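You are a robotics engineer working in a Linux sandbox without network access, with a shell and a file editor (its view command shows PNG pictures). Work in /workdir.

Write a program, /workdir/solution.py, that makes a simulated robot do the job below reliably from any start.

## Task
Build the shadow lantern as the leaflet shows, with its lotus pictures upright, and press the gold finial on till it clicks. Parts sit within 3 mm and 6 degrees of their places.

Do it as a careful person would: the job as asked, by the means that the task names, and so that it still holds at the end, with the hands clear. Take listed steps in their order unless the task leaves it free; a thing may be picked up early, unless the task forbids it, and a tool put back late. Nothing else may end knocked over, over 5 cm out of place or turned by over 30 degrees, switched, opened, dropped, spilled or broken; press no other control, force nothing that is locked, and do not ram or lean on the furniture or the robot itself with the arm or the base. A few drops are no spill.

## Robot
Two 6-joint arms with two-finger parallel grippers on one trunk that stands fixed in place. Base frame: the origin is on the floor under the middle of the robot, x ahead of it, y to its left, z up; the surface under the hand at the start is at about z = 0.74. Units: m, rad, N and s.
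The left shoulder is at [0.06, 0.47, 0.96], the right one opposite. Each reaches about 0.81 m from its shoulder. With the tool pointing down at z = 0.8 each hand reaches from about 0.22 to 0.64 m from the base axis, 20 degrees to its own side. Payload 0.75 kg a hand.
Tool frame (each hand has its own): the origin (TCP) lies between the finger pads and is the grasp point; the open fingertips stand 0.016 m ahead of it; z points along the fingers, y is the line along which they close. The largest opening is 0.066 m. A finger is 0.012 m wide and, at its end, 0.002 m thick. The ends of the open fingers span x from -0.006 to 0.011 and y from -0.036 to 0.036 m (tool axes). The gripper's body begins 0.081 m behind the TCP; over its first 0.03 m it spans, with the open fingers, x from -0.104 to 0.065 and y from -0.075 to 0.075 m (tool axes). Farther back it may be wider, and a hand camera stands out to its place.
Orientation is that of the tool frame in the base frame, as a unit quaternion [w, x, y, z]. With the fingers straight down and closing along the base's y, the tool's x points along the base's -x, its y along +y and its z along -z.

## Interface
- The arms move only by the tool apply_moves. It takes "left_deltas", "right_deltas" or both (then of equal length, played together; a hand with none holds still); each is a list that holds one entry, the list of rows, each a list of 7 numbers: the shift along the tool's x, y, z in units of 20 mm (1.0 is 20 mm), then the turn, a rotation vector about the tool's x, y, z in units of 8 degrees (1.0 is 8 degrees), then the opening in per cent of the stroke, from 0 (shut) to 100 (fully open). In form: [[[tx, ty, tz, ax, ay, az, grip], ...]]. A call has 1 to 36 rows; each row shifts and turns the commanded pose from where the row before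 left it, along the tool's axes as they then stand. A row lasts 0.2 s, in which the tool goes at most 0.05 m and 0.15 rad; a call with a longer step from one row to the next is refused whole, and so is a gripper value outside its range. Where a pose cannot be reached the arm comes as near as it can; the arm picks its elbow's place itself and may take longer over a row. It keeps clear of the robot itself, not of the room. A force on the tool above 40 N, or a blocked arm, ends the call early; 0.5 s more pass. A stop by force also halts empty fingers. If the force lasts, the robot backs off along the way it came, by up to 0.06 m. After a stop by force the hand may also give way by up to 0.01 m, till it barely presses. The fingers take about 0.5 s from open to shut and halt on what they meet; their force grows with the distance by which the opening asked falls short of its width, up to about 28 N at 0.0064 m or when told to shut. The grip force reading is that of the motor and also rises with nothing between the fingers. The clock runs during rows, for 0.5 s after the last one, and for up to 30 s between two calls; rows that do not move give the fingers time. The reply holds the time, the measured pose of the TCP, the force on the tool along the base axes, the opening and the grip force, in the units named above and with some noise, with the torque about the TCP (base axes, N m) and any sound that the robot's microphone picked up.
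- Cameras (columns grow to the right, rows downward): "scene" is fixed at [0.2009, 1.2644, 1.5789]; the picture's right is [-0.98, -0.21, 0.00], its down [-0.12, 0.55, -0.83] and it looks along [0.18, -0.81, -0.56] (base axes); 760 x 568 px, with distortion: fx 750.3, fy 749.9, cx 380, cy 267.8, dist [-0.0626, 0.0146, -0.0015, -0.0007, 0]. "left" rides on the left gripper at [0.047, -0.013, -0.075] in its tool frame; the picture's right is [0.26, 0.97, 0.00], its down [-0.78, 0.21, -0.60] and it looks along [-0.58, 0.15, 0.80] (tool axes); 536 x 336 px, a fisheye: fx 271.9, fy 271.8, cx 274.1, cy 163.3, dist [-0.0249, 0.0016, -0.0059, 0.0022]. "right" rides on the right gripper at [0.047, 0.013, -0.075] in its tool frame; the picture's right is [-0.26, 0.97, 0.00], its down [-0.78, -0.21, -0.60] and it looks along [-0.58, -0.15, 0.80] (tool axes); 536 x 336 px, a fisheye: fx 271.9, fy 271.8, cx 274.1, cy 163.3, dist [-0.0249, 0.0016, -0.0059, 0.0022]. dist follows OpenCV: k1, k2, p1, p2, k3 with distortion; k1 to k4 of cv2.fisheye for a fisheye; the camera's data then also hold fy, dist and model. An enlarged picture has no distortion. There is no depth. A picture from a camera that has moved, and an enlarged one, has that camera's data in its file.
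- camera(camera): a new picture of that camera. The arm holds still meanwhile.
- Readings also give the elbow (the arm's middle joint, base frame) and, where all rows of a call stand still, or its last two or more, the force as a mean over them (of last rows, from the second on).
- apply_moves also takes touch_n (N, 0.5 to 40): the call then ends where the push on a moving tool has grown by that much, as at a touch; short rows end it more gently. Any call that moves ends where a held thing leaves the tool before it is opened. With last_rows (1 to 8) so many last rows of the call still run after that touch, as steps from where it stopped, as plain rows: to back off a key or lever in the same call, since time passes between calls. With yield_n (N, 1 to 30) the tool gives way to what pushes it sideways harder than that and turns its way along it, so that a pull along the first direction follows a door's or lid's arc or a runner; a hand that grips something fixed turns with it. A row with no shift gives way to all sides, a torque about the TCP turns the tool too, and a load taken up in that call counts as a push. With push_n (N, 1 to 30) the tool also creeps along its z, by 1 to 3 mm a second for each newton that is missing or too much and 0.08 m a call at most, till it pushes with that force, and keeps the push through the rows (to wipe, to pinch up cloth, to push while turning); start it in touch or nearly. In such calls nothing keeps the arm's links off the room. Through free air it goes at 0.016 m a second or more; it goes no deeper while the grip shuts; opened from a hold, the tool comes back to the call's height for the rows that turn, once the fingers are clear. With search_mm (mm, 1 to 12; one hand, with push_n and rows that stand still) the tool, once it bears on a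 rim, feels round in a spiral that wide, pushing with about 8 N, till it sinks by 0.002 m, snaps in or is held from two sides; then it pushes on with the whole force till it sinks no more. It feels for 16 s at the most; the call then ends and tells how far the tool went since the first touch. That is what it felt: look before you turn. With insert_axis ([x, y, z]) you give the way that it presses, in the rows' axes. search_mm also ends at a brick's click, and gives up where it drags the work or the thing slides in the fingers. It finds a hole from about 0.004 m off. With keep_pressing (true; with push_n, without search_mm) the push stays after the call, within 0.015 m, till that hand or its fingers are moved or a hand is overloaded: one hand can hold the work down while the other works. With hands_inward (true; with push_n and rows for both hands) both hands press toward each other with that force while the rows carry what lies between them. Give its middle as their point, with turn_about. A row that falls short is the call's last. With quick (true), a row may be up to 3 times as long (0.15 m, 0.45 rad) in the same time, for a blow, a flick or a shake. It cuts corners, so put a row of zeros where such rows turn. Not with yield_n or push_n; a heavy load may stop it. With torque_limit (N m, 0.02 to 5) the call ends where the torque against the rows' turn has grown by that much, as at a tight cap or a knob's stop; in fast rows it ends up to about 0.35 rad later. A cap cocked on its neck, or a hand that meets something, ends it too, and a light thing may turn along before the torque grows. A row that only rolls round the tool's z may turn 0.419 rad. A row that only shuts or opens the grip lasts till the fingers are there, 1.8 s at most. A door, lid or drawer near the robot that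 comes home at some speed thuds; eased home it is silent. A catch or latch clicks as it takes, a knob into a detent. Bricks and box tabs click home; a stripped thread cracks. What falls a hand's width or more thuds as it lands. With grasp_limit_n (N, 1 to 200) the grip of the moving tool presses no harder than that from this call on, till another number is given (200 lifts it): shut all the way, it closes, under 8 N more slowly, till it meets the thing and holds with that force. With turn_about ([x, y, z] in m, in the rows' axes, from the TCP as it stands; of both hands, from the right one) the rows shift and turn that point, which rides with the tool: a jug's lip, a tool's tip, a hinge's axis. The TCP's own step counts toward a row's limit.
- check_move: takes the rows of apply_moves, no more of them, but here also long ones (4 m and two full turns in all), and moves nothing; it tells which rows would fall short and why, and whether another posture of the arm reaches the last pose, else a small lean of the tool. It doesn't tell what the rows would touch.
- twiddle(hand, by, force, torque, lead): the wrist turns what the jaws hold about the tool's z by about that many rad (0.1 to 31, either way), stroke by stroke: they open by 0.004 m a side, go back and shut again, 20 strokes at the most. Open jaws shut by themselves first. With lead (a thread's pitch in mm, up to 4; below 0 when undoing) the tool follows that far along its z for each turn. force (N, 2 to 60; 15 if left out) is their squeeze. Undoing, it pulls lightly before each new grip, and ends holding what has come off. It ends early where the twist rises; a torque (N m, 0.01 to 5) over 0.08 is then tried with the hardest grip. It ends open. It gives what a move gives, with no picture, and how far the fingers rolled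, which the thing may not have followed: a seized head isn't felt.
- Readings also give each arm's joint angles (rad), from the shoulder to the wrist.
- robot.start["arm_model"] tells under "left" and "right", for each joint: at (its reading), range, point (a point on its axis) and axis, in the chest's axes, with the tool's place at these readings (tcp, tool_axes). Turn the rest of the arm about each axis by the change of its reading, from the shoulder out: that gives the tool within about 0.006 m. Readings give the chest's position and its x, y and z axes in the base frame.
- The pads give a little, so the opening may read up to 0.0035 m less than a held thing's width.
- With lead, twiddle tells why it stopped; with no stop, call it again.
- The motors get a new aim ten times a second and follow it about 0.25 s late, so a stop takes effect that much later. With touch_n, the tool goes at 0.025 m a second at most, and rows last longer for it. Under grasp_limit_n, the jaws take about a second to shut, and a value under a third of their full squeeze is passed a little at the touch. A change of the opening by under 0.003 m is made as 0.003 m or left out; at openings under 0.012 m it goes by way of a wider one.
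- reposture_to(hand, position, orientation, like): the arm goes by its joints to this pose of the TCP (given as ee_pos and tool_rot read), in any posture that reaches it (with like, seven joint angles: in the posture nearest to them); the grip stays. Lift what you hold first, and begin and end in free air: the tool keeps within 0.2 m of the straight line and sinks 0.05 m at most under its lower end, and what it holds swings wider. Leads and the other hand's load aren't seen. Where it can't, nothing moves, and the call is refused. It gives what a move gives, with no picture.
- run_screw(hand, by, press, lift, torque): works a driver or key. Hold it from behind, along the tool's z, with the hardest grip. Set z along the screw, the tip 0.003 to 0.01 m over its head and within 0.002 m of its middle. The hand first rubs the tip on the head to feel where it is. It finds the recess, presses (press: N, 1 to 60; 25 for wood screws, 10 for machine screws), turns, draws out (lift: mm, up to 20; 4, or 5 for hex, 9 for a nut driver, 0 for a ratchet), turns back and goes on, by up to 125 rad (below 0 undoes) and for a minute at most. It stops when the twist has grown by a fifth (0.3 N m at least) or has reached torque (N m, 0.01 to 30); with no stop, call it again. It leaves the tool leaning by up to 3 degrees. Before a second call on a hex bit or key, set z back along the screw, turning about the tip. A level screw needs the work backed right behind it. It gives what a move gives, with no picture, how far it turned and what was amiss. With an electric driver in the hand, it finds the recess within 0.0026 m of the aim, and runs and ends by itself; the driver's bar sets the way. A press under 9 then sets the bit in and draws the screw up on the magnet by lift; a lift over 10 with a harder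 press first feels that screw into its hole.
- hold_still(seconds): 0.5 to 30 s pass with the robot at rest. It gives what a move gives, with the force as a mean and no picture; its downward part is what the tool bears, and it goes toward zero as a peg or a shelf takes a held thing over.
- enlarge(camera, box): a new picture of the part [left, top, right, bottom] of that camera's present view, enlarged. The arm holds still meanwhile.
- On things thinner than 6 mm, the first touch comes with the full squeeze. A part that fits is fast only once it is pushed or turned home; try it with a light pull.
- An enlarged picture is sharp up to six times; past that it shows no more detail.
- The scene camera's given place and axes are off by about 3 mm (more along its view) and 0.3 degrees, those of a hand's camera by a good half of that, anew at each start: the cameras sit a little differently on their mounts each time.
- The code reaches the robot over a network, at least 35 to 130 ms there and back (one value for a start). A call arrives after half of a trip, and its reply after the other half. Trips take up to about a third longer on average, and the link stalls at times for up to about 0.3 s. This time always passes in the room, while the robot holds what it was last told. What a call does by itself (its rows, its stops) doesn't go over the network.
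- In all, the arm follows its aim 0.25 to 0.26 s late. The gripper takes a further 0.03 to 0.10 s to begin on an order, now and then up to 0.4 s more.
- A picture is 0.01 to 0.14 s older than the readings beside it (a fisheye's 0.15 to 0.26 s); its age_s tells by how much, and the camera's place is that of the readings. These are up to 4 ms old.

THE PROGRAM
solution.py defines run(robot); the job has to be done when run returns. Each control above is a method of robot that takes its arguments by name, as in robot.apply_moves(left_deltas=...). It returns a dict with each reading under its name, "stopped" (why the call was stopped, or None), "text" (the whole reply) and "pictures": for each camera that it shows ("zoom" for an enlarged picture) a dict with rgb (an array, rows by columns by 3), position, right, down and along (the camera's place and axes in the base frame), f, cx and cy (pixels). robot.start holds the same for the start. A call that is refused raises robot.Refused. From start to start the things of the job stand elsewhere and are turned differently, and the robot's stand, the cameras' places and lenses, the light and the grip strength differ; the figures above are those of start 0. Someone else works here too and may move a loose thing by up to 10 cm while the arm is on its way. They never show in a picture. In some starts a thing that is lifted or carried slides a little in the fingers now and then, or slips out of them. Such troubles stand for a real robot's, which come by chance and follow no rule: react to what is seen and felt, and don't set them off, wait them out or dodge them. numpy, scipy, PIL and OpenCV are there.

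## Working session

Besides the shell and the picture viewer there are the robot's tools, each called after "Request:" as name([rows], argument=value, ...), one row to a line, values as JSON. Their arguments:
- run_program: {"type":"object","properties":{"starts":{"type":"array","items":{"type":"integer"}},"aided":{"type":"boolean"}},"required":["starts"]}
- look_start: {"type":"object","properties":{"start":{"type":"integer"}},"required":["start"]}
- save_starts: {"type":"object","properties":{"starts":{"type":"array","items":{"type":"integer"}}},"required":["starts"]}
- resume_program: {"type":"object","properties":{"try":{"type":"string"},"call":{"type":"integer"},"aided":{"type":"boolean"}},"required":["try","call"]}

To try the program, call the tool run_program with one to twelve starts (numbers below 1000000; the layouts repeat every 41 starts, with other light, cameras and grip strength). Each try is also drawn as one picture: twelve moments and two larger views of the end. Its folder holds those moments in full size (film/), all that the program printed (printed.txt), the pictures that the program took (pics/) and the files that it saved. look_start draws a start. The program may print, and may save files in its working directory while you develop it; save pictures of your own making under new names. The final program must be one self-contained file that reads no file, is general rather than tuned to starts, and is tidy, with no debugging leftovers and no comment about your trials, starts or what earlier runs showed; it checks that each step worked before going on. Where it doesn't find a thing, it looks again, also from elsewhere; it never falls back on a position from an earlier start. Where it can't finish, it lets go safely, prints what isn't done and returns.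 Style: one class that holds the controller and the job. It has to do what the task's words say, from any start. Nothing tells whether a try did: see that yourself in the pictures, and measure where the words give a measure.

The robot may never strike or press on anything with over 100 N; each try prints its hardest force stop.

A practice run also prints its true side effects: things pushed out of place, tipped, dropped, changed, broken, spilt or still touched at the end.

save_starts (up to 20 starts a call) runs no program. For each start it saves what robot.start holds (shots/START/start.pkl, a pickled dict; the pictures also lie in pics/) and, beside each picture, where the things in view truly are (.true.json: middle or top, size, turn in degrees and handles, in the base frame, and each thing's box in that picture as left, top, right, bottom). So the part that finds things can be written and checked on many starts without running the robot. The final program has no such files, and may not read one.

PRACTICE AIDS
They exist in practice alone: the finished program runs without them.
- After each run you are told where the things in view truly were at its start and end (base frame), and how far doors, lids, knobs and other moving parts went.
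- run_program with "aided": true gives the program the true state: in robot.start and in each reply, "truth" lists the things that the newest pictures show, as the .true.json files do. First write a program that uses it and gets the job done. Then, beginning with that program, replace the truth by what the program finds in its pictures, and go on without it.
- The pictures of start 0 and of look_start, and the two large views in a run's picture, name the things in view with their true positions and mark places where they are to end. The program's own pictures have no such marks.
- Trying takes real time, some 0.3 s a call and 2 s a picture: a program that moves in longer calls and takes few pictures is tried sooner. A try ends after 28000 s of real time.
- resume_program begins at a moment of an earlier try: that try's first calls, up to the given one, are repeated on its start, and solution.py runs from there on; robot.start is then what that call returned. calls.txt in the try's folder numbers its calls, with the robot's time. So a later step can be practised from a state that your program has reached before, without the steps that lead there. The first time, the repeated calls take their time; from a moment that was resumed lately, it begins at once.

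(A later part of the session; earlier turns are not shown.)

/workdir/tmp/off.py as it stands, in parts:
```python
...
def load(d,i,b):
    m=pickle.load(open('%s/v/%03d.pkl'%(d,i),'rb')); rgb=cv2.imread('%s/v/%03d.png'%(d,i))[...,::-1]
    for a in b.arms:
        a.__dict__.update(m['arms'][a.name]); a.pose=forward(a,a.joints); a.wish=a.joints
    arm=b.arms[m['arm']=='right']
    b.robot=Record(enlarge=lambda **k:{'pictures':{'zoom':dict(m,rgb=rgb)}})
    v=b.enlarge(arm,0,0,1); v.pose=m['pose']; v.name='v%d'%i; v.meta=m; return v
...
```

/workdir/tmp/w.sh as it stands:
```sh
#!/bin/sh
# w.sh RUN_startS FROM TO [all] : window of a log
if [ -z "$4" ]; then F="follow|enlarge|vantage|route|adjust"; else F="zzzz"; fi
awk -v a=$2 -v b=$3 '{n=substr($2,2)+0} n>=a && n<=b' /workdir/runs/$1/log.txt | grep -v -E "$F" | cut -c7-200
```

View /workdir/runs/037_start20/film.png

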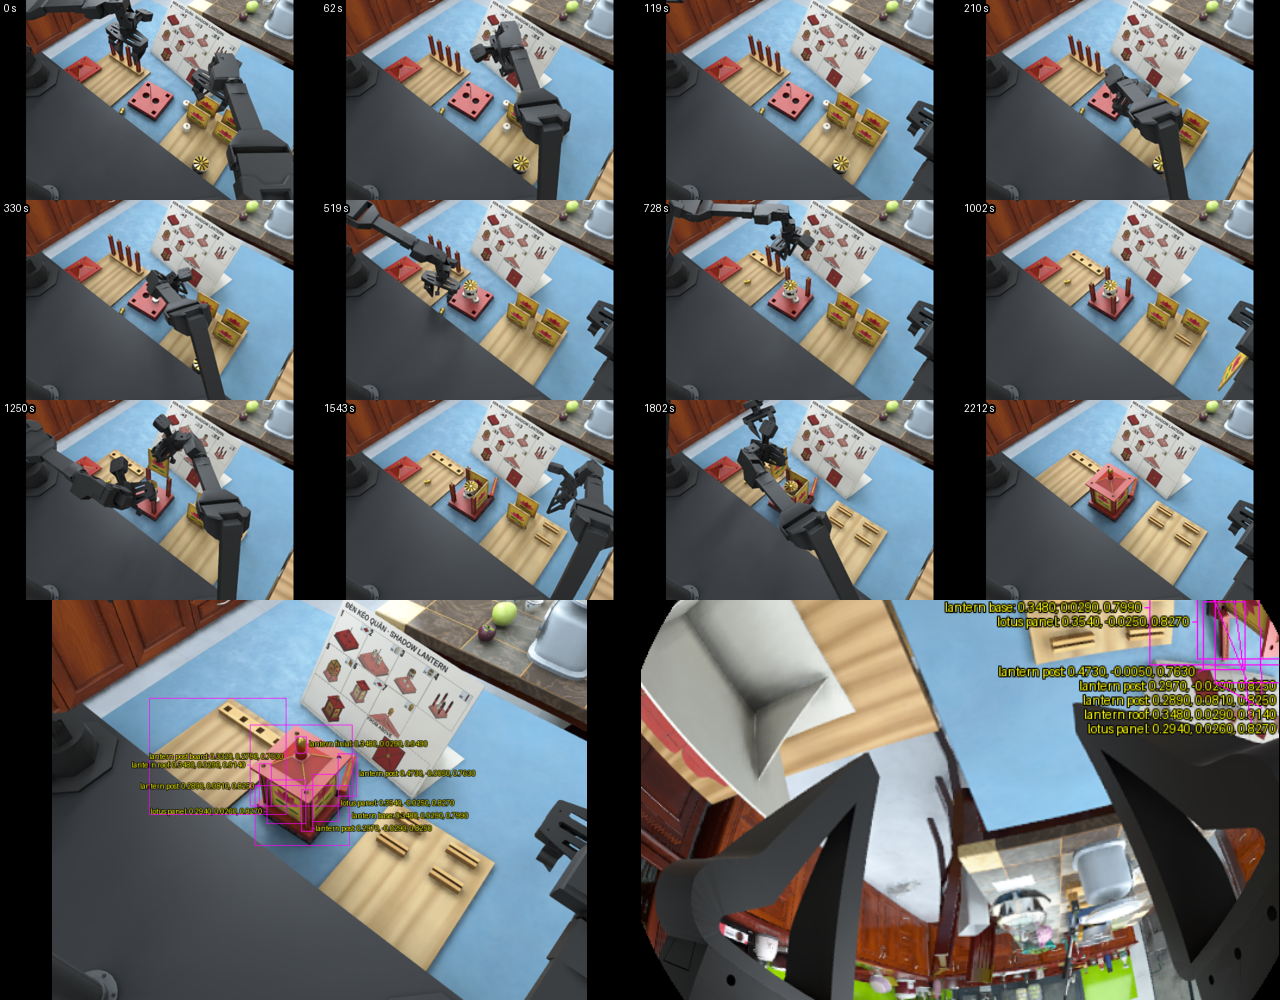

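```bash
cd /workdir && tmp/w.sh 037_start20 420 620 | cut -c1-170
```

```text
#422    locate [v132] [panel 3] -> 0.858  
#422   still_there right panel 3 -> True  
#424   settle right T[ 390.9 -347.6  885.7] -> None miss [-0.5 -0.1 -0.8] 
#428   settle right T[ 391.5 -347.6  867.2] -> None miss [-0.9 -0.1 -0. ] 
#430   grip right panel 3 -> None w 3.0 [101.7   0.3  66.1] ax[-40.7   0.1] 
#432  plan panel 3 panel -> rec cost 0.6 right panel tool z [-0.07, 0.71, -0.7] 
#432  > place right rec
#441    locate [v133,v134,v135] list5 -> 0.909  cpu 1.0
#441    locate [v133,v134,v135] [panel 3] -> 0.827  
#441     agree panel 3 0.84 ['v133', 'v134', 'v135']
#441     agree base 0.90 ['v133', 'v134', 'v135']
#441   sight_load right panel -> True inhand [101.1   0.5  65.2] ax[-40.8   0.1] rel [  2.1  -2.7 154.8] ax[-0.  -0.1] base [355.4  34.1 740. ]  yaw -84.51 mine-true [5.6
#446   ! settle RuntimeError the right hand has met something
#446  ! place RuntimeError the right hand has met something
#446  PRINT Trying again, since the right hand has met something.
#446  > recover
#455    locate [v136,v137] list8 -> 0.792  cpu 1.9
#455    locate [v136,v137] list8 -> 0.792  cpu 0.7
#455   relocate base -> None [356.1  34.9 740. ] ax[-0. -0.] yaw -84.6 cpu 2.9
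#455  plan panel 3 panel -> rec cost 2.1 right panel tool z [-0.07, 0.71, -0.7] 
#455  > place right rec
#463    locate [v138,v139,v140] list5 -> 0.892  cpu 1.0
#463    locate [v138,v139,v140] [panel 3] -> 0.846  
#463     agree panel 3 0.87 ['v138', 'v139', 'v140']
#463     agree base 0.89 ['v138', 'v139', 'v140']
#463   sight_load right panel -> True inhand [100.8   0.5  65.4] ax[-40.7   0.1] rel [  0.2  -0.9 156.6] ax[ 0.2 -0.1] base [355.3  34.3 740. ]  yaw -84.50 mine-true [6.2
#469   ! settle RuntimeError the right hand has met something
#469  ! place RuntimeError the right hand has met something
#469  PRINT Trying again, since the right hand has met something.
#469  > recover
#478    locate [v141,v142] list8 -> 0.775  cpu 1.8
#478    locate [v141,v142] list8 -> 0.774  cpu 0.8
#478   relocate base -> None [356.6  34.5 740. ] ax[-0. -0.] yaw -84.5 cpu 2.7
#478  plan panel 3 panel -> rec cost 3.6 right panel tool z [-0.07, 0.71, -0.7] 
#478  > place right rec
#486    locate [v143,v144,v145] list5 -> 0.903  cpu 1.0
#486    locate [v143,v144,v145] [panel 3] -> 0.868  
#486     agree panel 3 0.87 ['v143', 'v144', 'v145']
#486     agree base 0.89 ['v143', 'v144', 'v145']
#486   sight_load right panel -> True inhand [100.9   0.6  65.3] ax[-40.7   0. ] rel [  1.4  -1.  156.3] ax[-0.1 -0.2] base [355.6  34.  740. ]  yaw -84.50 mine-true [ 6.
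#492   ! settle RuntimeError the right hand has met something
#492  ! place RuntimeError the right hand has met something
#492  PRINT Trying again, since the right hand has met something.
#492  > recover
#501    locate [v146,v147] list8 -> 0.724  cpu 1.7
#501    locate [v146,v147] list8 -> 0.723  cpu 0.6
#501   relocate base -> None [356.3  34.3 740. ] ax[-0. -0.] yaw -84.4 cpu 2.5
#501  plan panel 3 panel -> rec cost 5.1 right panel tool z [-0.07, 0.71, -0.7] 
#501  > place right rec
#509    locate [v148,v149,v150] list5 -> 0.885  cpu 1.0
#509    locate [v148,v149,v150] [panel 3] -> 0.81  
#509     agree panel 3 0.81 ['v148', 'v149', 'v150']
#509     agree base 0.88 ['v148', 'v149', 'v150']
#509   sight_load right panel -> True inhand [100.9   0.6  65.3] ax[-40.7   0. ] rel [  1.3  -1.7 155.3] ax[ 0.2 -0.2] base [355.6  34.1 740. ]  yaw -84.51 mine-true [ 5.
#515   settle right T[ 408.8   63.9 1025. ] -> None miss [ 0.5 -0.8  0.3] 
#528   lower right T[408.8  63.9 992. ] -> True  
#530    locate [v151,v152] list5 -> 0.776  cpu 0.6
#530    locate [v151,v152] [panel 3] -> 0.967  
#530     agree panel 3 0.97 ['v151', 'v152']
#530     agree base 0.77 ['v151', 'v152']
#530   sight_load right panel -> True inhand [108.   -0.2  50.8] ax[-45.9   0.7] rel [ 12.4  -1.2 114.1] ax[-7.4 -0.9] base [355.9  34.1 740. ]  yaw -84.46 mine-true [6. 
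#535    locate [v153,v154,v155] list5 -> 0.687  cpu 1.0
#535    locate [v153,v154,v155] [panel 3] -> 0.885  
#535     agree panel 3 0.75 ['v153', 'v154', 'v155']
#535     agree base 0.67 ['v153', 'v154', 'v155']
#535   sight_load right panel -> True inhand [107.5   0.3  51.3] ax[-46.4  -0.4] rel [ 12.1  -3.6 108.8] ax[-8.8  0.4] base [355.6  34.  740. ]  yaw -84.81 mine-true [ 6.
#541    locate [v156,v157,v158] list5 -> 0.901  cpu 1.0
#541    locate [v156,v157,v158] [panel 3] -> 0.924  
#541     agree panel 3 0.86 ['v156', 'v157', 'v158']
#541     agree base 0.89 ['v156', 'v157', 'v158']
#541   sight_load right panel -> True inhand [105.2  -0.2  55. ] ax[-44.7   0.3] rel [  8.8  -3.5 144.4] ax[-6.8  0.1] base [356.9  32.5 740. ]  yaw -85.45 mine-true [6.4
#547    locate [v159,v160,v161] list5 -> 0.873  cpu 1.0
#547    locate [v159,v160,v161] [panel 3] -> 0.863  cpu 0.5
#547     agree panel 3 0.85 ['v159', 'v160', 'v161']
#547     agree base 0.88 ['v159', 'v160', 'v161']
#547   sight_load right panel -> True inhand [105.3  -0.4  54.8] ax[-44.6   0.6] rel [  3.1  -3.  137.6] ax[-1.3  0.8] base [356.9  32.5 740. ]  yaw -85.38 mine-true [5.8
#554   settle right T[ 410.7   60.5 1023.6] -> None miss [-0.4  0.5 -1.1] 
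#564   lower right T[410.7  60.5 990.6] -> True  
#566    locate [v162,v163] list5 -> 0.897  cpu 0.7
#566    locate [v162,v163] [panel 3] -> 0.917  
#566     agree panel 3 0.89 ['v162', 'v163']
#566     agree base 0.91 ['v162', 'v163']
#566   sight_load right panel -> True inhand [106.    0.5  54.1] ax[-44.7   0.1] rel [  0.9  -0.2 106.3] ax[-0.1  0.5] base [357.   31.9 740. ]  yaw -85.54 mine-true [6.3
#576   lower right T[410.9  59.7 883.6] -> True  
#578    locate [v164,v165] list5 -> 0.809  cpu 0.6
#578    locate [v164,v165] [panel 3] -> 0.449  
#578    locate [v164,v165] [panel 3] -> 0.697  
#578     agree panel 3 0.63 ['v164', 'v165']
#578     agree base 0.78 ['v164', 'v165']
#578   sight_load right panel -> True inhand [104.8  -0.4  59. ] ax[-44.9  -0.2] rel [-3.4  1.1 -1.6] ax[-0.1  0.3] base [356.8  33.1 740. ]  yaw -85.37 mine-true [ 6.8  
#584    locate [v166,v167,v168] list5 -> 0.907  cpu 1.0
#584    locate [v166,v167,v168] [panel 3] -> 0.458  
#584    locate [v166,v167,v168] [panel 3] -> 0.796  cpu 0.7
#584     agree panel 3 0.38 ['v166', 'v167', 'v168']
#584   sight_load right panel -> False inhand [105.3  -0.4  54.8] ax[-44.6   0.6] rel [-0.   0.9  0.6] ax[ 0.5 -0.4] base [356.8  33.1 740. ]  yaw -85.37 mine-true [6.1 2
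#585    MOVED lantern base [-1. -4.  0.] -1.0
#590    locate [v169,v170,v171] list5 -> 0.743  cpu 1.1
#590    locate [v169,v170,v171] [panel 3] -> 0.841  
#590     agree panel 3 0.74 ['v169', 'v170', 'v171']
#590     agree base 0.75 ['v169', 'v170', 'v171']
#590   sight_load right panel -> True inhand [104.3  -0.8  57.7] ax[-43.5   0.2] rel [ -2.6   1.6 135.8] ax[0.3 1.4] base [354.5  30.2 740. ]  yaw -85.83 mine-true [7.3 1
#598   settle right T[ 407.1   58.  1024.1] -> None miss [0.1 0.7 0.1] 
#609   lower right T[407.1  58.  991.1] -> True  
#611    locate [v172,v173] list5 -> 0.805  cpu 0.7
#611    locate [v172,v173] [panel 3] -> 0.804  
#611     agree panel 3 0.78 ['v172', 'v173']
#611     agree base 0.81 ['v172', 'v173']
#611   sight_load right panel -> True inhand [104.7  -0.8  58.2] ax[-43.6   0.9] rel [ -0.8   0.6 106.6] ax[-0.  -0.6] base [353.9  29.9 740. ]  yaw -86.13 mine-true [6.6
#620   lower right T[406.7  57.4 884.1] -> True  
```

```bash
cd /workdir && tmp/w.sh 037_start20 441 446 all | cut -c1-190; tmp/w.sh 037_start20 509 590 all | grep -E "follow|wiggle|lower|settle" | cut -c1-190
```

```text
#441    enlarge right 13 -> v135 f 125 
#441    locate [v133,v134,v135] list5 -> 0.909  cpu 1.0
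#441    locate [v133,v134,v135] [panel 3] -> 0.827  
#441     agree panel 3 0.84 ['v133', 'v134', 'v135']
#441     agree base 0.90 ['v133', 'v134', 'v135']
#441   sight_load right panel -> True inhand [101.1   0.5  65.2] ax[-40.8   0.1] rel [  2.1  -2.7 154.8] ax[-0.  -0.1] base [355.4  34.1 740. ]  yaw -84.51 mine-true [5.6 1.1 0.3] tilt 0 cpu
#442    follow right a(6, 6) -> None dq [ 4.  16.4 15.7 10.  -1.   8.4] e [-1.2 -2.9  5.1] w 3.0 F [6.2 5.7 2.3] --++-- 
#443    follow right a(6, 6) -> None dq [-0.5 14.4 -1.4 -7.  -3.4 -5.3] e [-0.5 -1.5  8.6] w 3.0 F [3.2 2.8 2.4] --++-- 
#444    follow right a(6, 6) -> None dq [-0.2 10.2 -5.2 -6.  -2.4 -1.3] e [ 0.2 -0.8  7.7] w 3.0 F [1.6 1.8 2.3] --++-- 
#445    follow right a(6, 6) -> None dq [ 0.2  7.6 -1.6 -5.5 -1.   0. ] e [ 0.4 -1.   4.8] w 3.0 F [2.  3.1 2.6] --++-- 
#446    follow right a(6, 6) -> None dq [-1.7  6.6 -8.8  3.4 -3.9 -2.7] e [-1.4  1.   7.7] w 3.0 F [0.8 0.2 2.6] --++-- 
#446   ! settle RuntimeError the right hand has met something
#446  ! place RuntimeError the right hand has met something
#446  PRINT Trying again, since the right hand has met something.
#446  > recover
#510    follow right a(6, 6) -> None dq [ 2.9 14.4  5.1 -2.  -5.3 -3.2] e [-0.2 -2.9  6.4] w 3.0 F [5.1 6.5 1.8] --++-- 
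#511    follow right a(6, 6) -> None dq [ 1.  12.4  0.1  0.2 -2.3  6.3] e [-0.4 -1.3  7.6] w 3.0 F [2.5 3.5 2.9] --++-- 
#512    follow right a(6, 6) -> None dq [ 1.1  9.5 -6.  -1.2 -4.1  1.4] e [ 0.2 -0.9  7.9] w 3.0 F [-0.1  0.4  2.2] --++-- 
#513    follow right a(6, 6) -> None dq [ 0.8  6.9  1.2 -2.2  1.5 -5. ] e [ 0.5 -0.8  3.8] w 3.0 F [1.5 3.2 3.1] --++-- 
#514    follow right a(6, 6) -> None dq [ 0.8  6.7 12.8  0.2  6.8  2.4] e [ 0.  -1.2 -0.3] w 3.0 F [2.7 3.5 2.3] --++-- 
#515    follow right a(6, 6) -> None dq [ 1.   6.9 11.9  0.5  8.3  1.4] e [ 0.4 -1.   0.4] w 3.0 F [3.3 3.1 2.5] --++-- 
#515   settle right T[ 408.8   63.9 1025. ] -> None miss [ 0.5 -0.8  0.3] 
#516    follow right a(2, 6) -> None dq [1.6 5.8 2.9 1.  2.3 0.6] e [ 0.6 -0.8  2.8] w 3.0 F [2.1 2.  1.4] --++-- 
#517    follow right [[0.83, 0.67, 0.88, 0.63, 1.08, -1.0]] -> None dq [1.3 6.3 4.6 1.4 5.2 1.7] e [ 0.7 -0.6  2.7] w 3.0 F [2.2 2.3 1.3] --++-- 
#518    follow right [[0.83, 0.67, 0.9, 0.64, 1.07, -1.0]] -> None dq [ 1.4  6.3  1.1  1.7  0.1 -1. ] e [ 0.3 -0.7  3.8] w 3.0 F [1.5 1.5 1.1] --++-- 
#519    follow right [[0.83, 0.67, 0.9, 0.64, 1.07, -1.01]] -> None dq [ 1.3  1.3 -4.7 -0.8 -0.  -2.2] e [ 1.2 -0.1  2.6] w 3.0 F [0.  2.  2.1] --++-- 
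#520    follow right [[0.83, 0.67, 0.91, 0.64, 1.06, -1.02]] -> None dq [ 1.5 -3.  -9.4  3.4 -6.3  2.7] e [0.3 0.1 5.5] w 3.0 F [1.6 2.1 0.8] -+++-- 
#521    follow right [[0.83, 0.67, 0.92, 0.64, 1.06, -1.02]] -> None dq [ 1.7 -3.3  1.8  6.9 -0.4 12.3] e [-0.2 -0.3  2. ] w 3.0 F [3.1 3.  1.9] -+++-- 
#522    follow right [[0.83, 0.67, 0.93, 0.65, 1.05, -1.03]] -> None dq [ 1.1 -4.7 -3.2 -7.7 -0.2 -0.7] e [ 1.5 -1.   3.4] w 3.0 F [2.6 2.  1.3] -+++-- 
#523    follow right [[0.83, 0.67, 0.94, 0.65, 1.04, -1.03]] -> None dq [ 1.6 -5.3  4.6 -2.6  8.1 -4.3] e [ 1.8 -0.8  1.9] w 3.0 F [4.1 4.3 4.3] -+++-- 
#524    follow right a(2, 6) -> None dq [ 1.5 -6.1 -0.1  2.8  1.5 -2.2] e [ 0.6 -0.3  4.3] w 3.0 F [1.3 1.4 3.2] -+++-- 
#525    follow right [[0.83, 0.68, 0.95, 0.66, 1.03, -1.05]] -> None dq [ 1.3 -6.   3.3  9.5  5.8  2.7] e [0.3 0.4 3.9] w 3.0 F [4.1 4.2 4.8] -+++-- 
#526    follow right [[0.83, 0.68, 0.96, 0.66, 1.02, -1.05]] -> None dq [ 0.5 -6.7 -1.6  8.6  1.7  4.4] e [-0.2  0.8  5.9] w 3.0 F [1.9 1.8 4.4] -+++-- 
#527    follow right [[0.83, 0.68, 0.96, 0.66, 1.02, -1.05]] -> None dq [-2.4 -7.   0.7  3.8  2.4  5.3] e [-1.4  1.1  4.7] w 3.0 F [1.8 2.9 5. ] -+++-- 
#528    follow right [[0.83, 0.68, 0.96, 0.66, 1.02, -1.05]] -> None dq [-4.2 -8.7  9.1  7.   9.4  6.1] e [-2.5  1.6  3.3] w 3.0 F [2.1 4.3 6.1] -+++-- 
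#528   lower right T[408.8  63.9 992. ] -> True  
#531     follow left a(7, 6) -> None dq [-1.2 -3.7  3.1  4.8  3.  -7.9] e [-0.1 -0.7 -2. ] w 66.0 F [ 5.6 -1.1 -2.4] +-+--- 
#533     follow left a(31, 6) -> None dq [ 2.7  0.1  7.1 -0.9 -3.2  1.9] e [-1.4 -1.2  1.9] w 66.0 F [0.1 6.5 0.9] -+-+-- 
#536   follow right a(6, 6) -> None dq [  6.7   6.  -26.8   5.4  -9.7  -4.8] e [ -3.5   0.7 -14.1] w 3.0 F [-5.4 -4.2 -2.7] ++--++ 
#537     follow left a(6, 6) -> None dq [-1.9 -0.7  5.1 -1.6  7.8 -4.4] e [-1.  -0.8 -1.8] w 66.0 F [-0.4 -7.2 -0.7] +-+--+ 
#539     follow left a(29, 6) -> None dq [ 0.3  1.3 10.2  1.8  5.2 12.1] e [-1.   0.1 -3.1] w 66.0 F [-3.1 -0.1  0.9] +++--+ 
#542   follow right a(2, 6) -> None dq [ -3.5 -26.5   0.3  -8.5  -6.5  -7.9] e [ -1.1   1.3 -18.1] w 3.0 F [ 4.3  4.6 -0.6] --++-- 
#543     follow left a(7, 6) -> None dq [  0.7   7.6 -22.5  -0.9  -6.1 -15.2] e [-2.1 -0.  -2.1] w 66.0 F [ 1.5 -0.3 -3.2] ---++- 
#545     follow left a(34, 6) -> None dq [ 4.3 -1.1  8.4  4.   5.2  9.7] e [-1.8 -0.4 -1.4] w 66.0 F [0.8 1.9 2.1] -+++-- 
#548    follow right a(6, 6) -> None dq [ -0.9  13.2  -5.9 -13.7 -10.1  -8.6] e [ 0.  -0.4 -8.2] w 3.0 F [2.1 2.6 1.3] -+++-- 
#549    follow right a(6, 6) -> None dq [-1.1 11.1 -3.4 -2.1 -5.2 -4. ] e [-0.5  0.7 -6.2] w 3.0 F [3.9 3.7 1.7] -+++-- 
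#550    follow right a(6, 6) -> None dq [-1.1 11.5 -4.9 -4.1 -6.6 -2.5] e [-0.4  0.6 -6.2] w 3.0 F [4.5 4.2 1. ] -+++-- 
#551    follow right a(6, 6) -> None dq [-1.3  6.6 15.   4.4  9.6  6.2] e [-0.7  0.3 -9. ] w 3.0 F [6.5 6.1 0.6] -+++-- 
#552    follow right a(6, 6) -> None dq [-1.   0.5 11.7  4.1  7.1  5.3] e [-0.8  0.  -4. ] w 3.0 F [5.  6.2 1.8] -+++-- 
#553    follow right a(6, 6) -> None dq [-1.1 -0.8  1.7  2.9  3.6  2.4] e [-0.4  0.7  0.4] w 3.0 F [3.6 4.9 1.9] -+++-- 
#554    follow right a(6, 6) -> None dq [-0.6 -0.3  4.9  3.2  4.5  3.1] e [-0.3  0.3 -1.1] w 3.0 F [5.4 5.2 0.8] -+++-- 
#554   settle right T[ 410.7   60.5 1023.6] -> None miss [-0.4  0.5 -1.1] 
#555    follow right a(2, 6) -> None dq [-1.1 -3.7 -0.3  1.6  1.4  0.9] e [-0.5  0.5  2.8] w 3.0 F [2.3 2.9 1. ] -+++-- 
#556    follow right [[0.8, 0.63, 1.03, 0.78, 0.97, -1.13]] -> None dq [-1.5 -6.4  8.4  4.6  7.8  6.4] e [-0.9  0.3  1.6] w 3.0 F [3.7 3.3 1.5] -+++-- 
#557    follow right a(2, 6) -> None dq [-0.2 -7.2  1.4  1.  -0.6  4.4] e [-0.7 -0.3  4.1] w 3.0 F [1.9 2.6 1.9] -+++-- 
#558    follow right [[0.8, 0.63, 1.05, 0.79, 0.96, -1.14]] -> None dq [-0.2 -8.6 -0.9  0.5  2.3 -0.6] e [0.  0.  5.9] w 3.0 F [0.2 1.3 2.1] -+++-- 
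#559    follow right [[0.8, 0.63, 1.05, 0.79, 0.96, -1.14]] -> None dq [-0.  -2.4  0.1  1.6 -3.5  3.1] e [-0.8 -0.2  1.4] w 3.0 F [-2.8 -2.1  0.6] -+++-- 
#560    follow right a(2, 6) -> None dq [ 0.   0.1 -8.9 -2.3 -9.1 -4.7] e [-0.4  0.2  2.7] w 3.0 F [1.3 1.1 1.7] -+++-- 
#561    follow right [[0.8, 0.63, 1.06, 0.8, 0.94, -1.16]] -> None dq [ 0.8 -0.4 -8.2  1.3 -8.8 -0.7] e [-0.3  0.2  3.1] w 3.0 F [1.2 0.8 2.3] -+++-- 
#562    follow right [[0.8, 0.63, 1.07, 0.81, 0.94, -1.17]] -> None dq [ 1.  -1.4 -7.5 -5.2 -7.1 -6. ] e [ 0.4 -0.4  2.9] w 3.0 F [0.6 0.9 1.3] -+++-- 
#563    follow right [[0.8, 0.64, 1.08, 0.81, 0.93, -1.18]] -> None dq [ 0.9 -2.7 -0.4 -1.6  3.5 -5.7] e [ 1.2 -0.2  1.9] w 3.0 F [0.5 1.9 3. ] -+++-- 
#564    follow right [[0.8, 0.64, 1.09, 0.82, 0.92, -1.19]] -> None dq [ 0.9 -4.5  7.4  0.8  8.7 -3.3] e [ 1.  -0.8  0.5] w 3.0 F [1.  0.9 1.9] -+++-- 
#564   lower right T[410.7  60.5 990.6] -> True  
#567    follow right a(3, 6) -> None dq [ 0.7 -4.2  5.8  0.2  4.8 -0.3] e [ 0.5 -0.8  0.6] w 3.0 F [0.7 0.3 1.9] -+++-- 
#568    follow right a(3, 6) -> None dq [ 0.5 -5.6 13.6  0.9  8.   1.9] e [-0.1 -1.6 -1.4] w 3.0 F [-0.9 -0.1  2.1] -+++-- 
#569    follow right a(4, 6) -> None dq [ 0.5  1.6 -6.4 -1.5 -8.1 -0.6] e [-0.3  0.2  1. ] w 3.0 F [1.1 1.5 1.9] -+++-- 
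#570    follow right a(3, 6) -> None dq [ 0.7  4.6 -6.2 -1.1 -6.2  1.6] e [ 0.1  0.3 -0.8] w 3.0 F [0.8 0.4 1.1] -+++-- 
#571    follow right a(4, 6) -> None dq [ 1.  -0.2 -1.   1.  -0.4 -0.4] e [ 0.6 -0.1  0.6] w 3.0 F [1.1 1.4 1.7] -+++-- 
#572    follow right a(3, 6) -> None dq [ 0.7  0.   0.6  1.9  0.5 -0.8] e [ 0.3 -0.2 -0. ] w 3.0 F [0.8 0.6 1.5] -+++-- 
#573    follow right a(4, 6) -> None dq [ 0.9  2.3 -6.1 -3.  -2.1 -6.7] e [1.  0.3 0.5] w 3.0 F [0.1 1.4 2.6] -+++-- 
#574    follow right a(3, 6) -> None dq [ 1.3 -1.1 -1.  -3.2 -1.3 -5.7] e [ 0.7 -0.5  0.7] w 3.0 F [0.5 1.4 1.7] -+++-- 
#575    follow right a(3, 6) -> None dq [ 0.3 -4.5  2.7 -0.3  5.1 -1.5] e [ 0.9 -0.2  1.8] w 3.0 F [1.  1.2 2.7] -+++-- 
#576    follow right [[0.8, 0.76, 1.24, 1.02, 0.76, -1.48]] -> None dq [ 0.1 -3.8  4.4 10.5  2.3 17.9] e [-0.3  0.3  1.9] w 3.0 F [1.1 1.  3.7] -+++-- 
#576   lower right T[410.9  59.7 883.6] -> True  
#579     follow left a(10, 6) -> None dq [ 1.4 -4.2 -3.  -0.2  5.1  1. ] e [ 0.2 -1.2 -1.4] w 66.0 F [-0.1 -4.7 -3. ] +-++-+ 
#582     follow left a(35, 6) -> None dq [-1.4 -1.3  1.8 -1.3  4.6  4.8] e [ 0.8 -0.7  0.6] w 66.0 F [-3.5  1.4  0.8] ++---+ 
#585   follow right a(20, 6) -> None dq [ -1.6 -26.6 -13.6  -9.4   3.7  -6.9] e [ -0.8   0.  -21.3] w 3.0 F [-0.9  0.7 -2.8] +---++ 
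#586     follow left a(8, 6) -> None dq [-0.3 -4.6 -2.3  3.2  0.7  7.1] e [-0.1 -0.2  2.4] w 66.0 F [-5.7  0.2  2. ] ++--++ 
#588     follow left a(33, 6) -> None dq [ 4.6 -1.8 -4.9  4.5  5.   8.3] e [-1.8 -0.6 -0. ] w 66.0 F [ 0.4  6.1 -0.3] -+-+-- 
```

```bash
cd /workdir && cat tmp/mont.py; ls runs/037_start20/o | grep -E "v1(35|52|55|58|63|65|68|71)"; python3 - <<'EOF'
import pickle,numpy as np
for i in list(range(128,175)):
    d=pickle.load(open('/workdir/runs/037_start20/v/%03d.pkl'%i,'rb'))
    print(i,d['call'],[(np.round(np.array(t['centre'])*1e3).astype(int).tolist(),t['tilt']) for t in d['truth'] if 'post' in t['name'] and 'board' not in t['name'] and t['centre'][0]>.36])
EOF
```

```text
import sys, cv2, numpy as np
def mont(files, out, cols=2, scale=1.0):
    ims=[cv2.imread(f) for f in files]
    ims=[cv2.resize(i,None,fx=scale,fy=scale,interpolation=cv2.INTER_AREA if scale<1 else cv2.INTER_CUBIC) for i in ims]
    h=max(i.shape[0] for i in ims); w=max(i.shape[1] for i in ims)
    rows=(len(ims)+cols-1)//cols
    M=np.zeros((rows*h,cols*w,3),np.uint8)
    for k,i in enumerate(ims):
        M[k//cols*h:k//cols*h+i.shape[0],k%cols*w:k%cols*w+i.shape[1]]=i
    cv2.imwrite(out,M)
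if __name__=='__main__':
    mont(sys.argv[4:],sys.argv[1],int(sys.argv[2]),float(sys.argv[3]))
v135_base_<genexpr>.jpg
v135_base_locate.jpg
v135_panel3_<genexpr>.jpg
v135_panel3_locate.jpg
v152_base_<genexpr>.jpg
v152_base_locate.jpg
v152_panel3_<genexpr>.jpg
v152_panel3_locate.jpg
v155_base_<genexpr>.jpg
v155_base_locate.jpg
v155_panel3_<genexpr>.jpg
v155_panel3_locate.jpg
v158_base_<genexpr>.jpg
v158_base_locate.jpg
v158_panel3_<genexpr>.jpg
v158_panel3_locate.jpg
v163_base_<genexpr>.jpg
v163_base_locate.jpg
v163_panel3_<genexpr>.jpg
v163_panel3_locate.jpg
v165_base_<genexpr>.jpg
v165_base_locate.jpg
v165_panel3_<genexpr>.jpg
v165_panel3_locate.jpg
v168_base_locate.jpg
v168_panel3_<genexpr>.jpg
v168_panel3_locate.jpg
v171_base_<genexpr>.jpg
v171_base_locate.jpg
v171_panel3_<genexpr>.jpg
v171_panel3_locate.jpg
128 412 [([409, -16, 825], 0), ([399, 93, 825], 0)]
129 413 [([409, -16, 825], 0), ([399, 93, 825], 0)]
130 416 [([409, -16, 825], 0), ([399, 93, 825], 0)]
131 418 [([409, -16, 825], 0), ([399, 93, 825], 0)]
132 422 [([409, -16, 825], 0), ([399, 93, 825], 0)]
133 438 [([409, -16, 825], 0), ([399, 93, 825], 0)]
134 440 [([409, -16, 825], 0), ([399, 93, 825], 0)]
135 441 [([409, -16, 825], 0), ([399, 93, 825], 0)]
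136 453 [([409, -16, 825], 0), ([399, 93, 825], 0)]
137 455 [([409, -16, 825], 0), ([399, 93, 825], 0)]
138 460 [([409, -16, 825], 0), ([399, 93, 825], 0)]
139 462 [([409, -16, 825], 0), ([399, 93, 825], 0)]
140 463 [([409, -16, 825], 0), ([399, 93, 825], 0)]
141 476 [([409, -16, 825], 0), ([399, 93, 825], 0)]
142 478 [([409, -16, 825], 0), ([399, 93, 825], 0)]
143 483 [([409, -16, 825], 0), ([399, 93, 825], 0)]
144 485 [([409, -16, 825], 0), ([399, 93, 825], 0)]
145 486 [([409, -16, 825], 0), ([399, 93, 825], 0)]
146 499 [([409, -16, 825], 0), ([399, 93, 825], 0)]
147 501 [([409, -16, 825], 0), ([399, 93, 825], 0)]
148 506 [([409, -16, 825], 0), ([399, 93, 825], 0)]
149 508 [([409, -16, 825], 0), ([399, 93, 825], 0)]
150 509 [([409, -16, 825], 0), ([399, 93, 825], 0)]
151 529 [([408, -22, 826], 4), ([400, 92, 826], 0)]
152 530 [([408, -22, 826], 4), ([400, 92, 826], 0)]
153 532 [([408, -22, 826], 5), ([400, 92, 825], 0)]
154 534 [([408, -23, 826], 4), ([401, 91, 825], 0)]
155 535 [([408, -23, 826], 4), ([401, 91, 825], 0)]
156 538 [([410, -19, 825], 0), ([401, 90, 825], 0)]
157 540 [([410, -19, 825], 0), ([401, 90, 825], 0)]
158 541 [([410, -19, 825], 0), ([401, 90, 825], 0)]
159 544 [([410, -19, 825], 0), ([401, 90, 825], 0)]
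160 546 [([410, -19, 825], 0), ([401, 90, 825], 0)]
161 547 [([410, -19, 825], 0), ([401, 90, 825], 0)]
162 565 [([410, -19, 825], 0), ([402, 90, 825], 0)]
163 566 [([410, -19, 825], 0), ([402, 90, 825], 0)]
164 577 [([410, -19, 825], 0), ([401, 90, 825], 0)]
165 578 [([410, -19, 825], 0), ([401, 90, 825], 0)]
166 580 [([410, -19, 825], 0), ([401, 90, 825], 0)]
167 583 [([410, -19, 825], 0), ([401, 90, 825], 0)]
168 584 [([410, -19, 825], 0), ([401, 90, 825], 0)]
169 587 [([473, -5, 763], 104), ([399, 88, 826], 0)]
170 589 [([473, -5, 763], 104), ([399, 88, 826], 0)]
171 590 [([473, -5, 763], 104), ([399, 88, 826], 0)]
172 610 [([473, -5, 763], 104), ([399, 87, 826], 0)]
173 611 [([473, -5, 763], 104), ([399, 87, 826], 0)]
174 621 [([473, -5, 763], 104), ([399, 88, 825], 0)]
```

```bash
cd /workdir && python3 tmp/mont.py tmp/m.png 1 0.9 "runs/037_start20/o/v165_panel3_<genexpr>.jpg" "runs/037_start20/o/v168_panel3_<genexpr>.jpg" "runs/037_start20/o/v168_panel3_locate.jpg"; grep -n -E "FRICTION|def sag|def yielding" -A0 src/a_geometry.py; sed -n '/^# The arms/,$p' src/a_geometry.py | head -150
```

```text
279:FRICTION = np.array([6, 11, 8, 3, 3, 6]) * 1e-3
--
315:def sag(joints):
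--
324:def yielding(arm, joints, point, forces):
```

View /workdir/tmp/m.png

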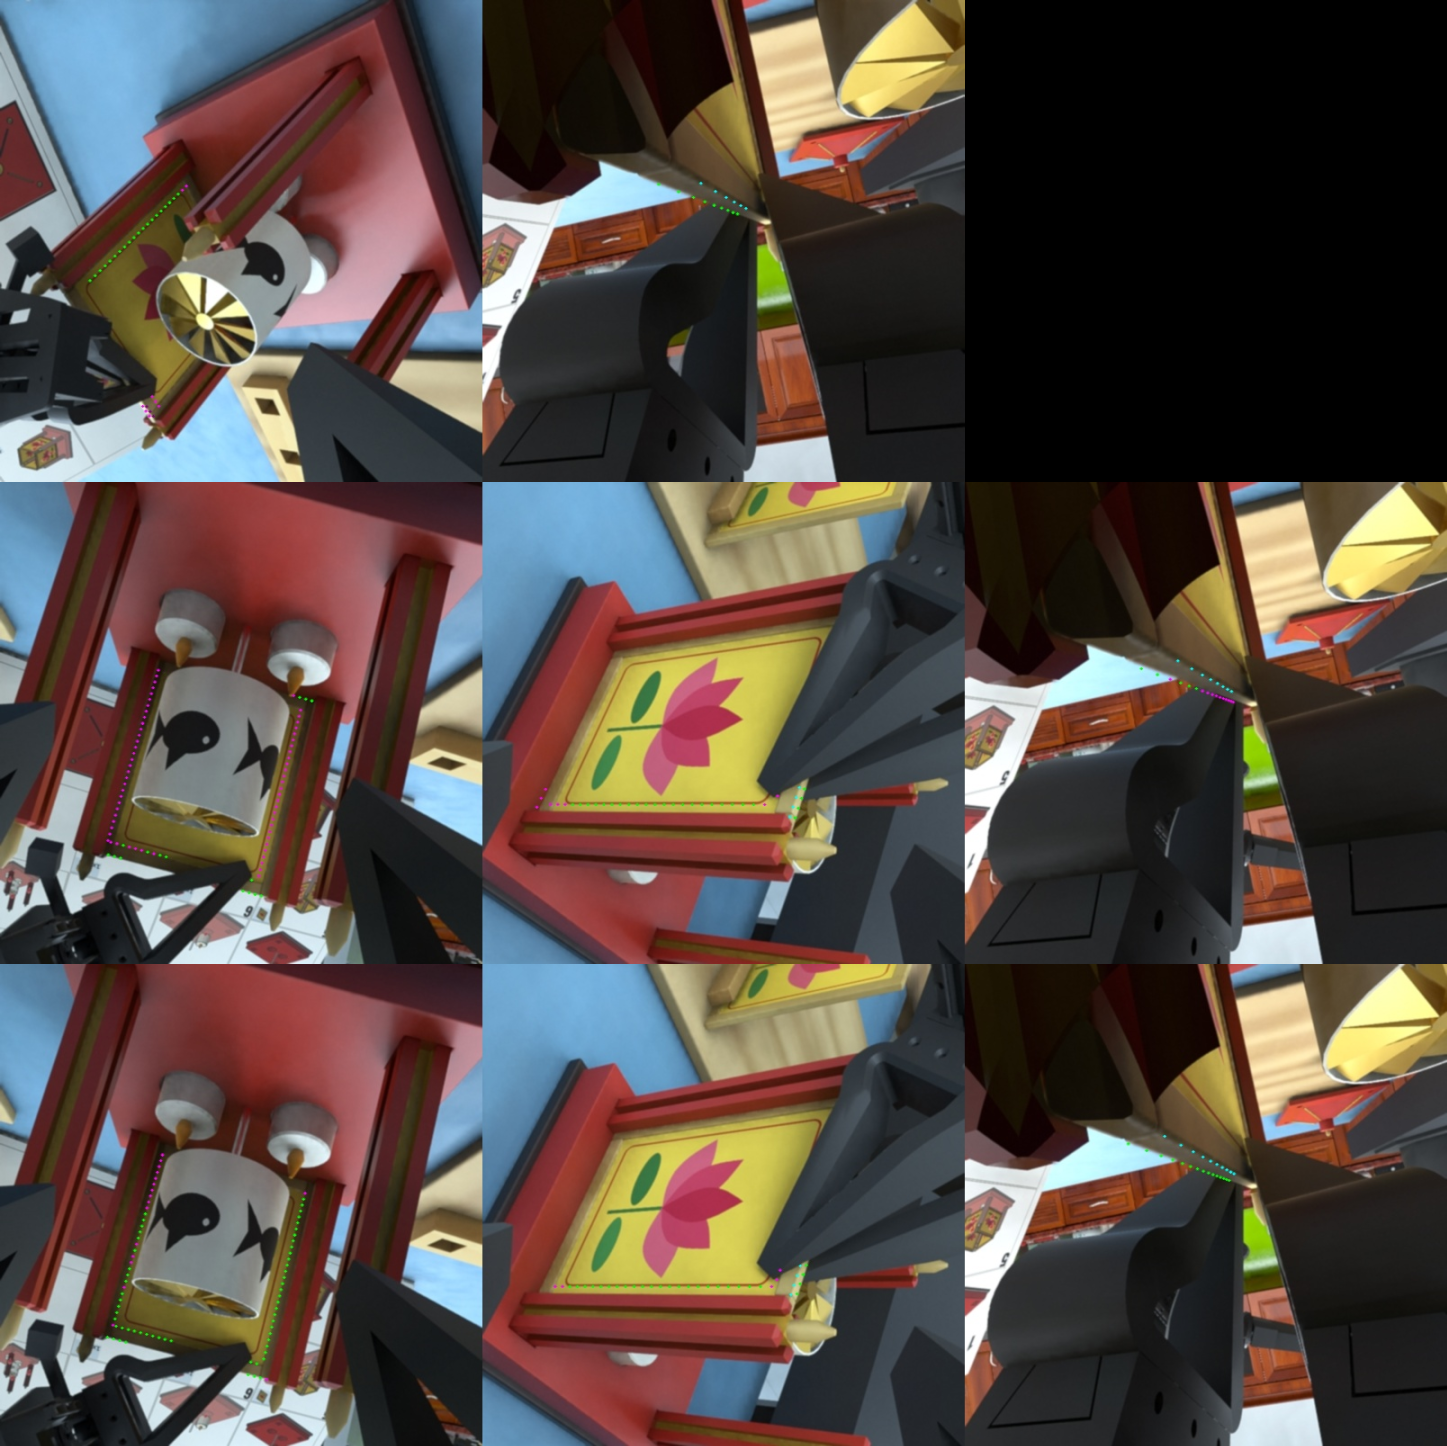

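```bash
cd /workdir && sed -n '268,347p' src/a_geometry.py; cat tmp/m3.py; echo ------; cat tmp/s2.py
```

```text
                             < np.where(slopes >= 0, steps, 1).min(1, initial=1))
    return covered


# Kinematics. Joint angles are signed so that both arms share them; the wrist is always bent the same way.

UPPER, CRANK, HAND = 0.3, 0.06, 0.2
CRANK_ANGLE = np.arctan2(CRANK, UPPER)
LOWEST = np.array([-2.2, -1.5, 0.5, -2.95, 0.3, -2.95])
HIGHEST = np.array([2.2, 1.14, 2.6, 2.95, 2.0, 2.95])
HOME = np.array([0, -0.6, 1.85, 0, 1.6, 0])
FRICTION = np.array([6, 11, 8, 3, 3, 6]) * 1e-3
STIFFNESS = np.array([43, 265, 227, 78, 37, 10.4])


def links(arm, joints):
    """The poses of the upper arm, the forearm and the tool."""
    q = np.moveaxis(joints, -1, 0)
    upper = arm.footing @ turn(Z, q[0]) @ turn(Y, q[1])
    fore = upper @ shift(CRANK, 0, UPPER) @ turn(Y, q[2]) @ turn(Z, q[3])
    return upper, fore, fore @ shift(z=UPPER) @ turn(Y, q[4]) @ turn(Z, q[5]) @ shift(z=HAND)


def forward(arm, joints):
    return links(arm, joints)[2]


def solve(arm, tool):
    """The joint angles for a pose of the tool; out of reach, those of the stretched arm."""
    tool = inverse(arm.footing) @ tool
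    x, y, z = np.moveaxis(tool[..., :3, 3] - HAND * tool[..., :3, Z], -1, 0)
    upper = np.hypot(CRANK, UPPER)
    bend = np.arccos(np.clip((x * x + y * y + z * z - upper ** 2 - UPPER ** 2) / (2 * upper * UPPER), -1, 1))
    waist = np.arctan2(y, x)
    lean = np.arctan2(np.hypot(x, y), z) - np.arctan2(UPPER * np.sin(bend), upper + UPPER * np.cos(bend))
    rest = turn(Y, -lean - bend) @ turn(Z, -waist) @ tool
    return np.stack([waist, lean - CRANK_ANGLE, bend + CRANK_ANGLE, np.arctan2(rest[..., Y, Z], rest[..., X, Z]),
                     np.arccos(np.clip(rest[..., Z, Z], -1, 1)), np.arctan2(rest[..., Z, Y], -rest[..., Z, X])], -1)


def strain(joints):
    """How awkward a posture is: infinite beyond the working range, growing towards its ends."""
    room = np.minimum(joints - LOWEST, HIGHEST - joints)
    cost = ramp(room, 0.35, 0) ** 2 @ [1, 1, 2, 1, 2, 1] + 0.15 * np.abs(joints[..., [3, 5]]).sum(-1)
    return np.where(room.min(-1) > 0, cost, np.inf)


def sag(joints):
    """How far the arm's weight turns each joint beyond its aim."""
    angles = joints[1] + CRANK_ANGLE, joints[1] + joints[2], joints[3], joints[4]
    (upper, slope, roll, wrist), (_, level, straight, ahead) = np.sin(angles), np.cos(angles)
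    elbow = 9 * slope + 2.6 * (slope * ahead + level * straight * wrist)
    return 1e-3 * np.array([0, 21 * upper + 0.9 * elbow, elbow, -9 * slope * roll * wrist,
                            4.4 * (level * wrist + slope * straight * ahead), 0])


def yielding(arm, joints, point, forces):
    """For each force, the change of the joints' aims by which a point of the tool pushes with it."""
    places = apply(forward(arm, joints + 1e-4 * np.eye(7, 6, -1)), point)[:, 0]
    return forces @ (places[1:] - places[0]).T / 1e-4 / STIFFNESS


def between(start, end):
    """Closely spaced postures on the straight way from start to end."""
    return np.linspace(start, end, int((np.abs(end - start) * [1, 1, 1, 0.5, 0.5, 0.3]).max() / 0.025) + 2)


def rows_needed(tools):
    """How many rows each step between the poses takes at full speed."""
    steps = difference(tools[1:], tools[:-1])
    return np.maximum(length(steps[:, :3]) / 0.046, length(steps[:, 3:]) / 0.14)


def paced(arm, start, end):
    """One posture a row on the straight way from start to end, starting and stopping gently."""
    postures = between(start, end)
    times = np.append(0, np.cumsum(rows_needed(forward(arm, postures))))
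    progress = np.cumsum([0.4, *np.ones(int(times[-1] * 1.05)), 0.45, 0.15, 0])
    shares = np.interp(progress / progress[-1] * times[-1], times, np.linspace(0, 1, len(times)))
    return start + np.outer(shares, end - start)
import sys,glob,pickle,numpy as np
sys.path.insert(0,'/workdir/dev'); import lantern as L
np.set_printoptions(precision=1,suppress=True,linewidth=200)
R,aim,q,d,off,moved=pickle.load(open('/workdir/tmp/strokes.pkl','rb'))
sag=np.array([L.sag(a) for a in q+off])
arm=L.Record(footing=np.eye(4))
pred=aim+sag-d*L.FRICTION
def wrist(j): T=L.forward(arm,j); return T[:,:3,3]-L.HAND*T[:,:3,2]
rad=(L.length(wrist(q))-L.length(wrist(pred)))*1e3
keys=np.array([r[0]+r[1][0] for r in R])
for k in sorted(set(keys))[-24:]:
    m=(keys==k)&(moved[:,2]>.03)&(aim[:,2]<1.5)
    x=rad[m]; n=len(x)
    if n>20: print(k,n,'mean %.2f sd %.2f'%(x.mean(),x.std()),'by time',np.array([c.mean() for c in np.array_split(x,8)]),'dir',[round(rad[m&(d[:,2]==s)].mean(),1) for s in (-1,1)])
------
import sys,glob,re,pickle,numpy as np
sys.path.insert(0,'/workdir/dev'); import lantern as L
np.set_printoptions(precision=1,suppress=True,linewidth=200)
N=[];big=[]
for d in sorted(glob.glob('/workdir/runs/%s_start*'%sys.argv[1])):
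    ls=open(d+'/log.txt').readlines()
    for i,l in enumerate(ls):
        m=re.search(r'#(\d+) +settle (\w+) .*miss \[(.*?)\]',l)
        if m:
            n=0
            while re.search(r'follow \w+ a\(6, 6\)',ls[i-1-n]): n+=1
            e=np.array(m.group(3).split(),float); N.append(n)
            if np.linalg.norm(e*[1,1,.5])>1.5: big.append((d[-8:],m.group(1),n,e,[x for x in ls[i+1:i+60] if re.search(' (grip|lower|settle) ',x)][0][12:50].strip()))
print(len(N),np.bincount(N)); [print(*b) for b in big]
arm=L.Record(footing=np.eye(4)); D=[]
for f in sorted(glob.glob('/workdir/runs/%s_start*/moves.pkl'%sys.argv[1])):
    M=pickle.load(open(f,'rb')); e=L.difference(L.forward(arm,np.array([m[1] for m in M])),L.forward(arm,np.array([m[2] for m in M])))
    D.append((L.length(e[:,:3]).max()*1e3,L.length(e[:,3:]).max()*1e3))
print(np.array(D).T)
```

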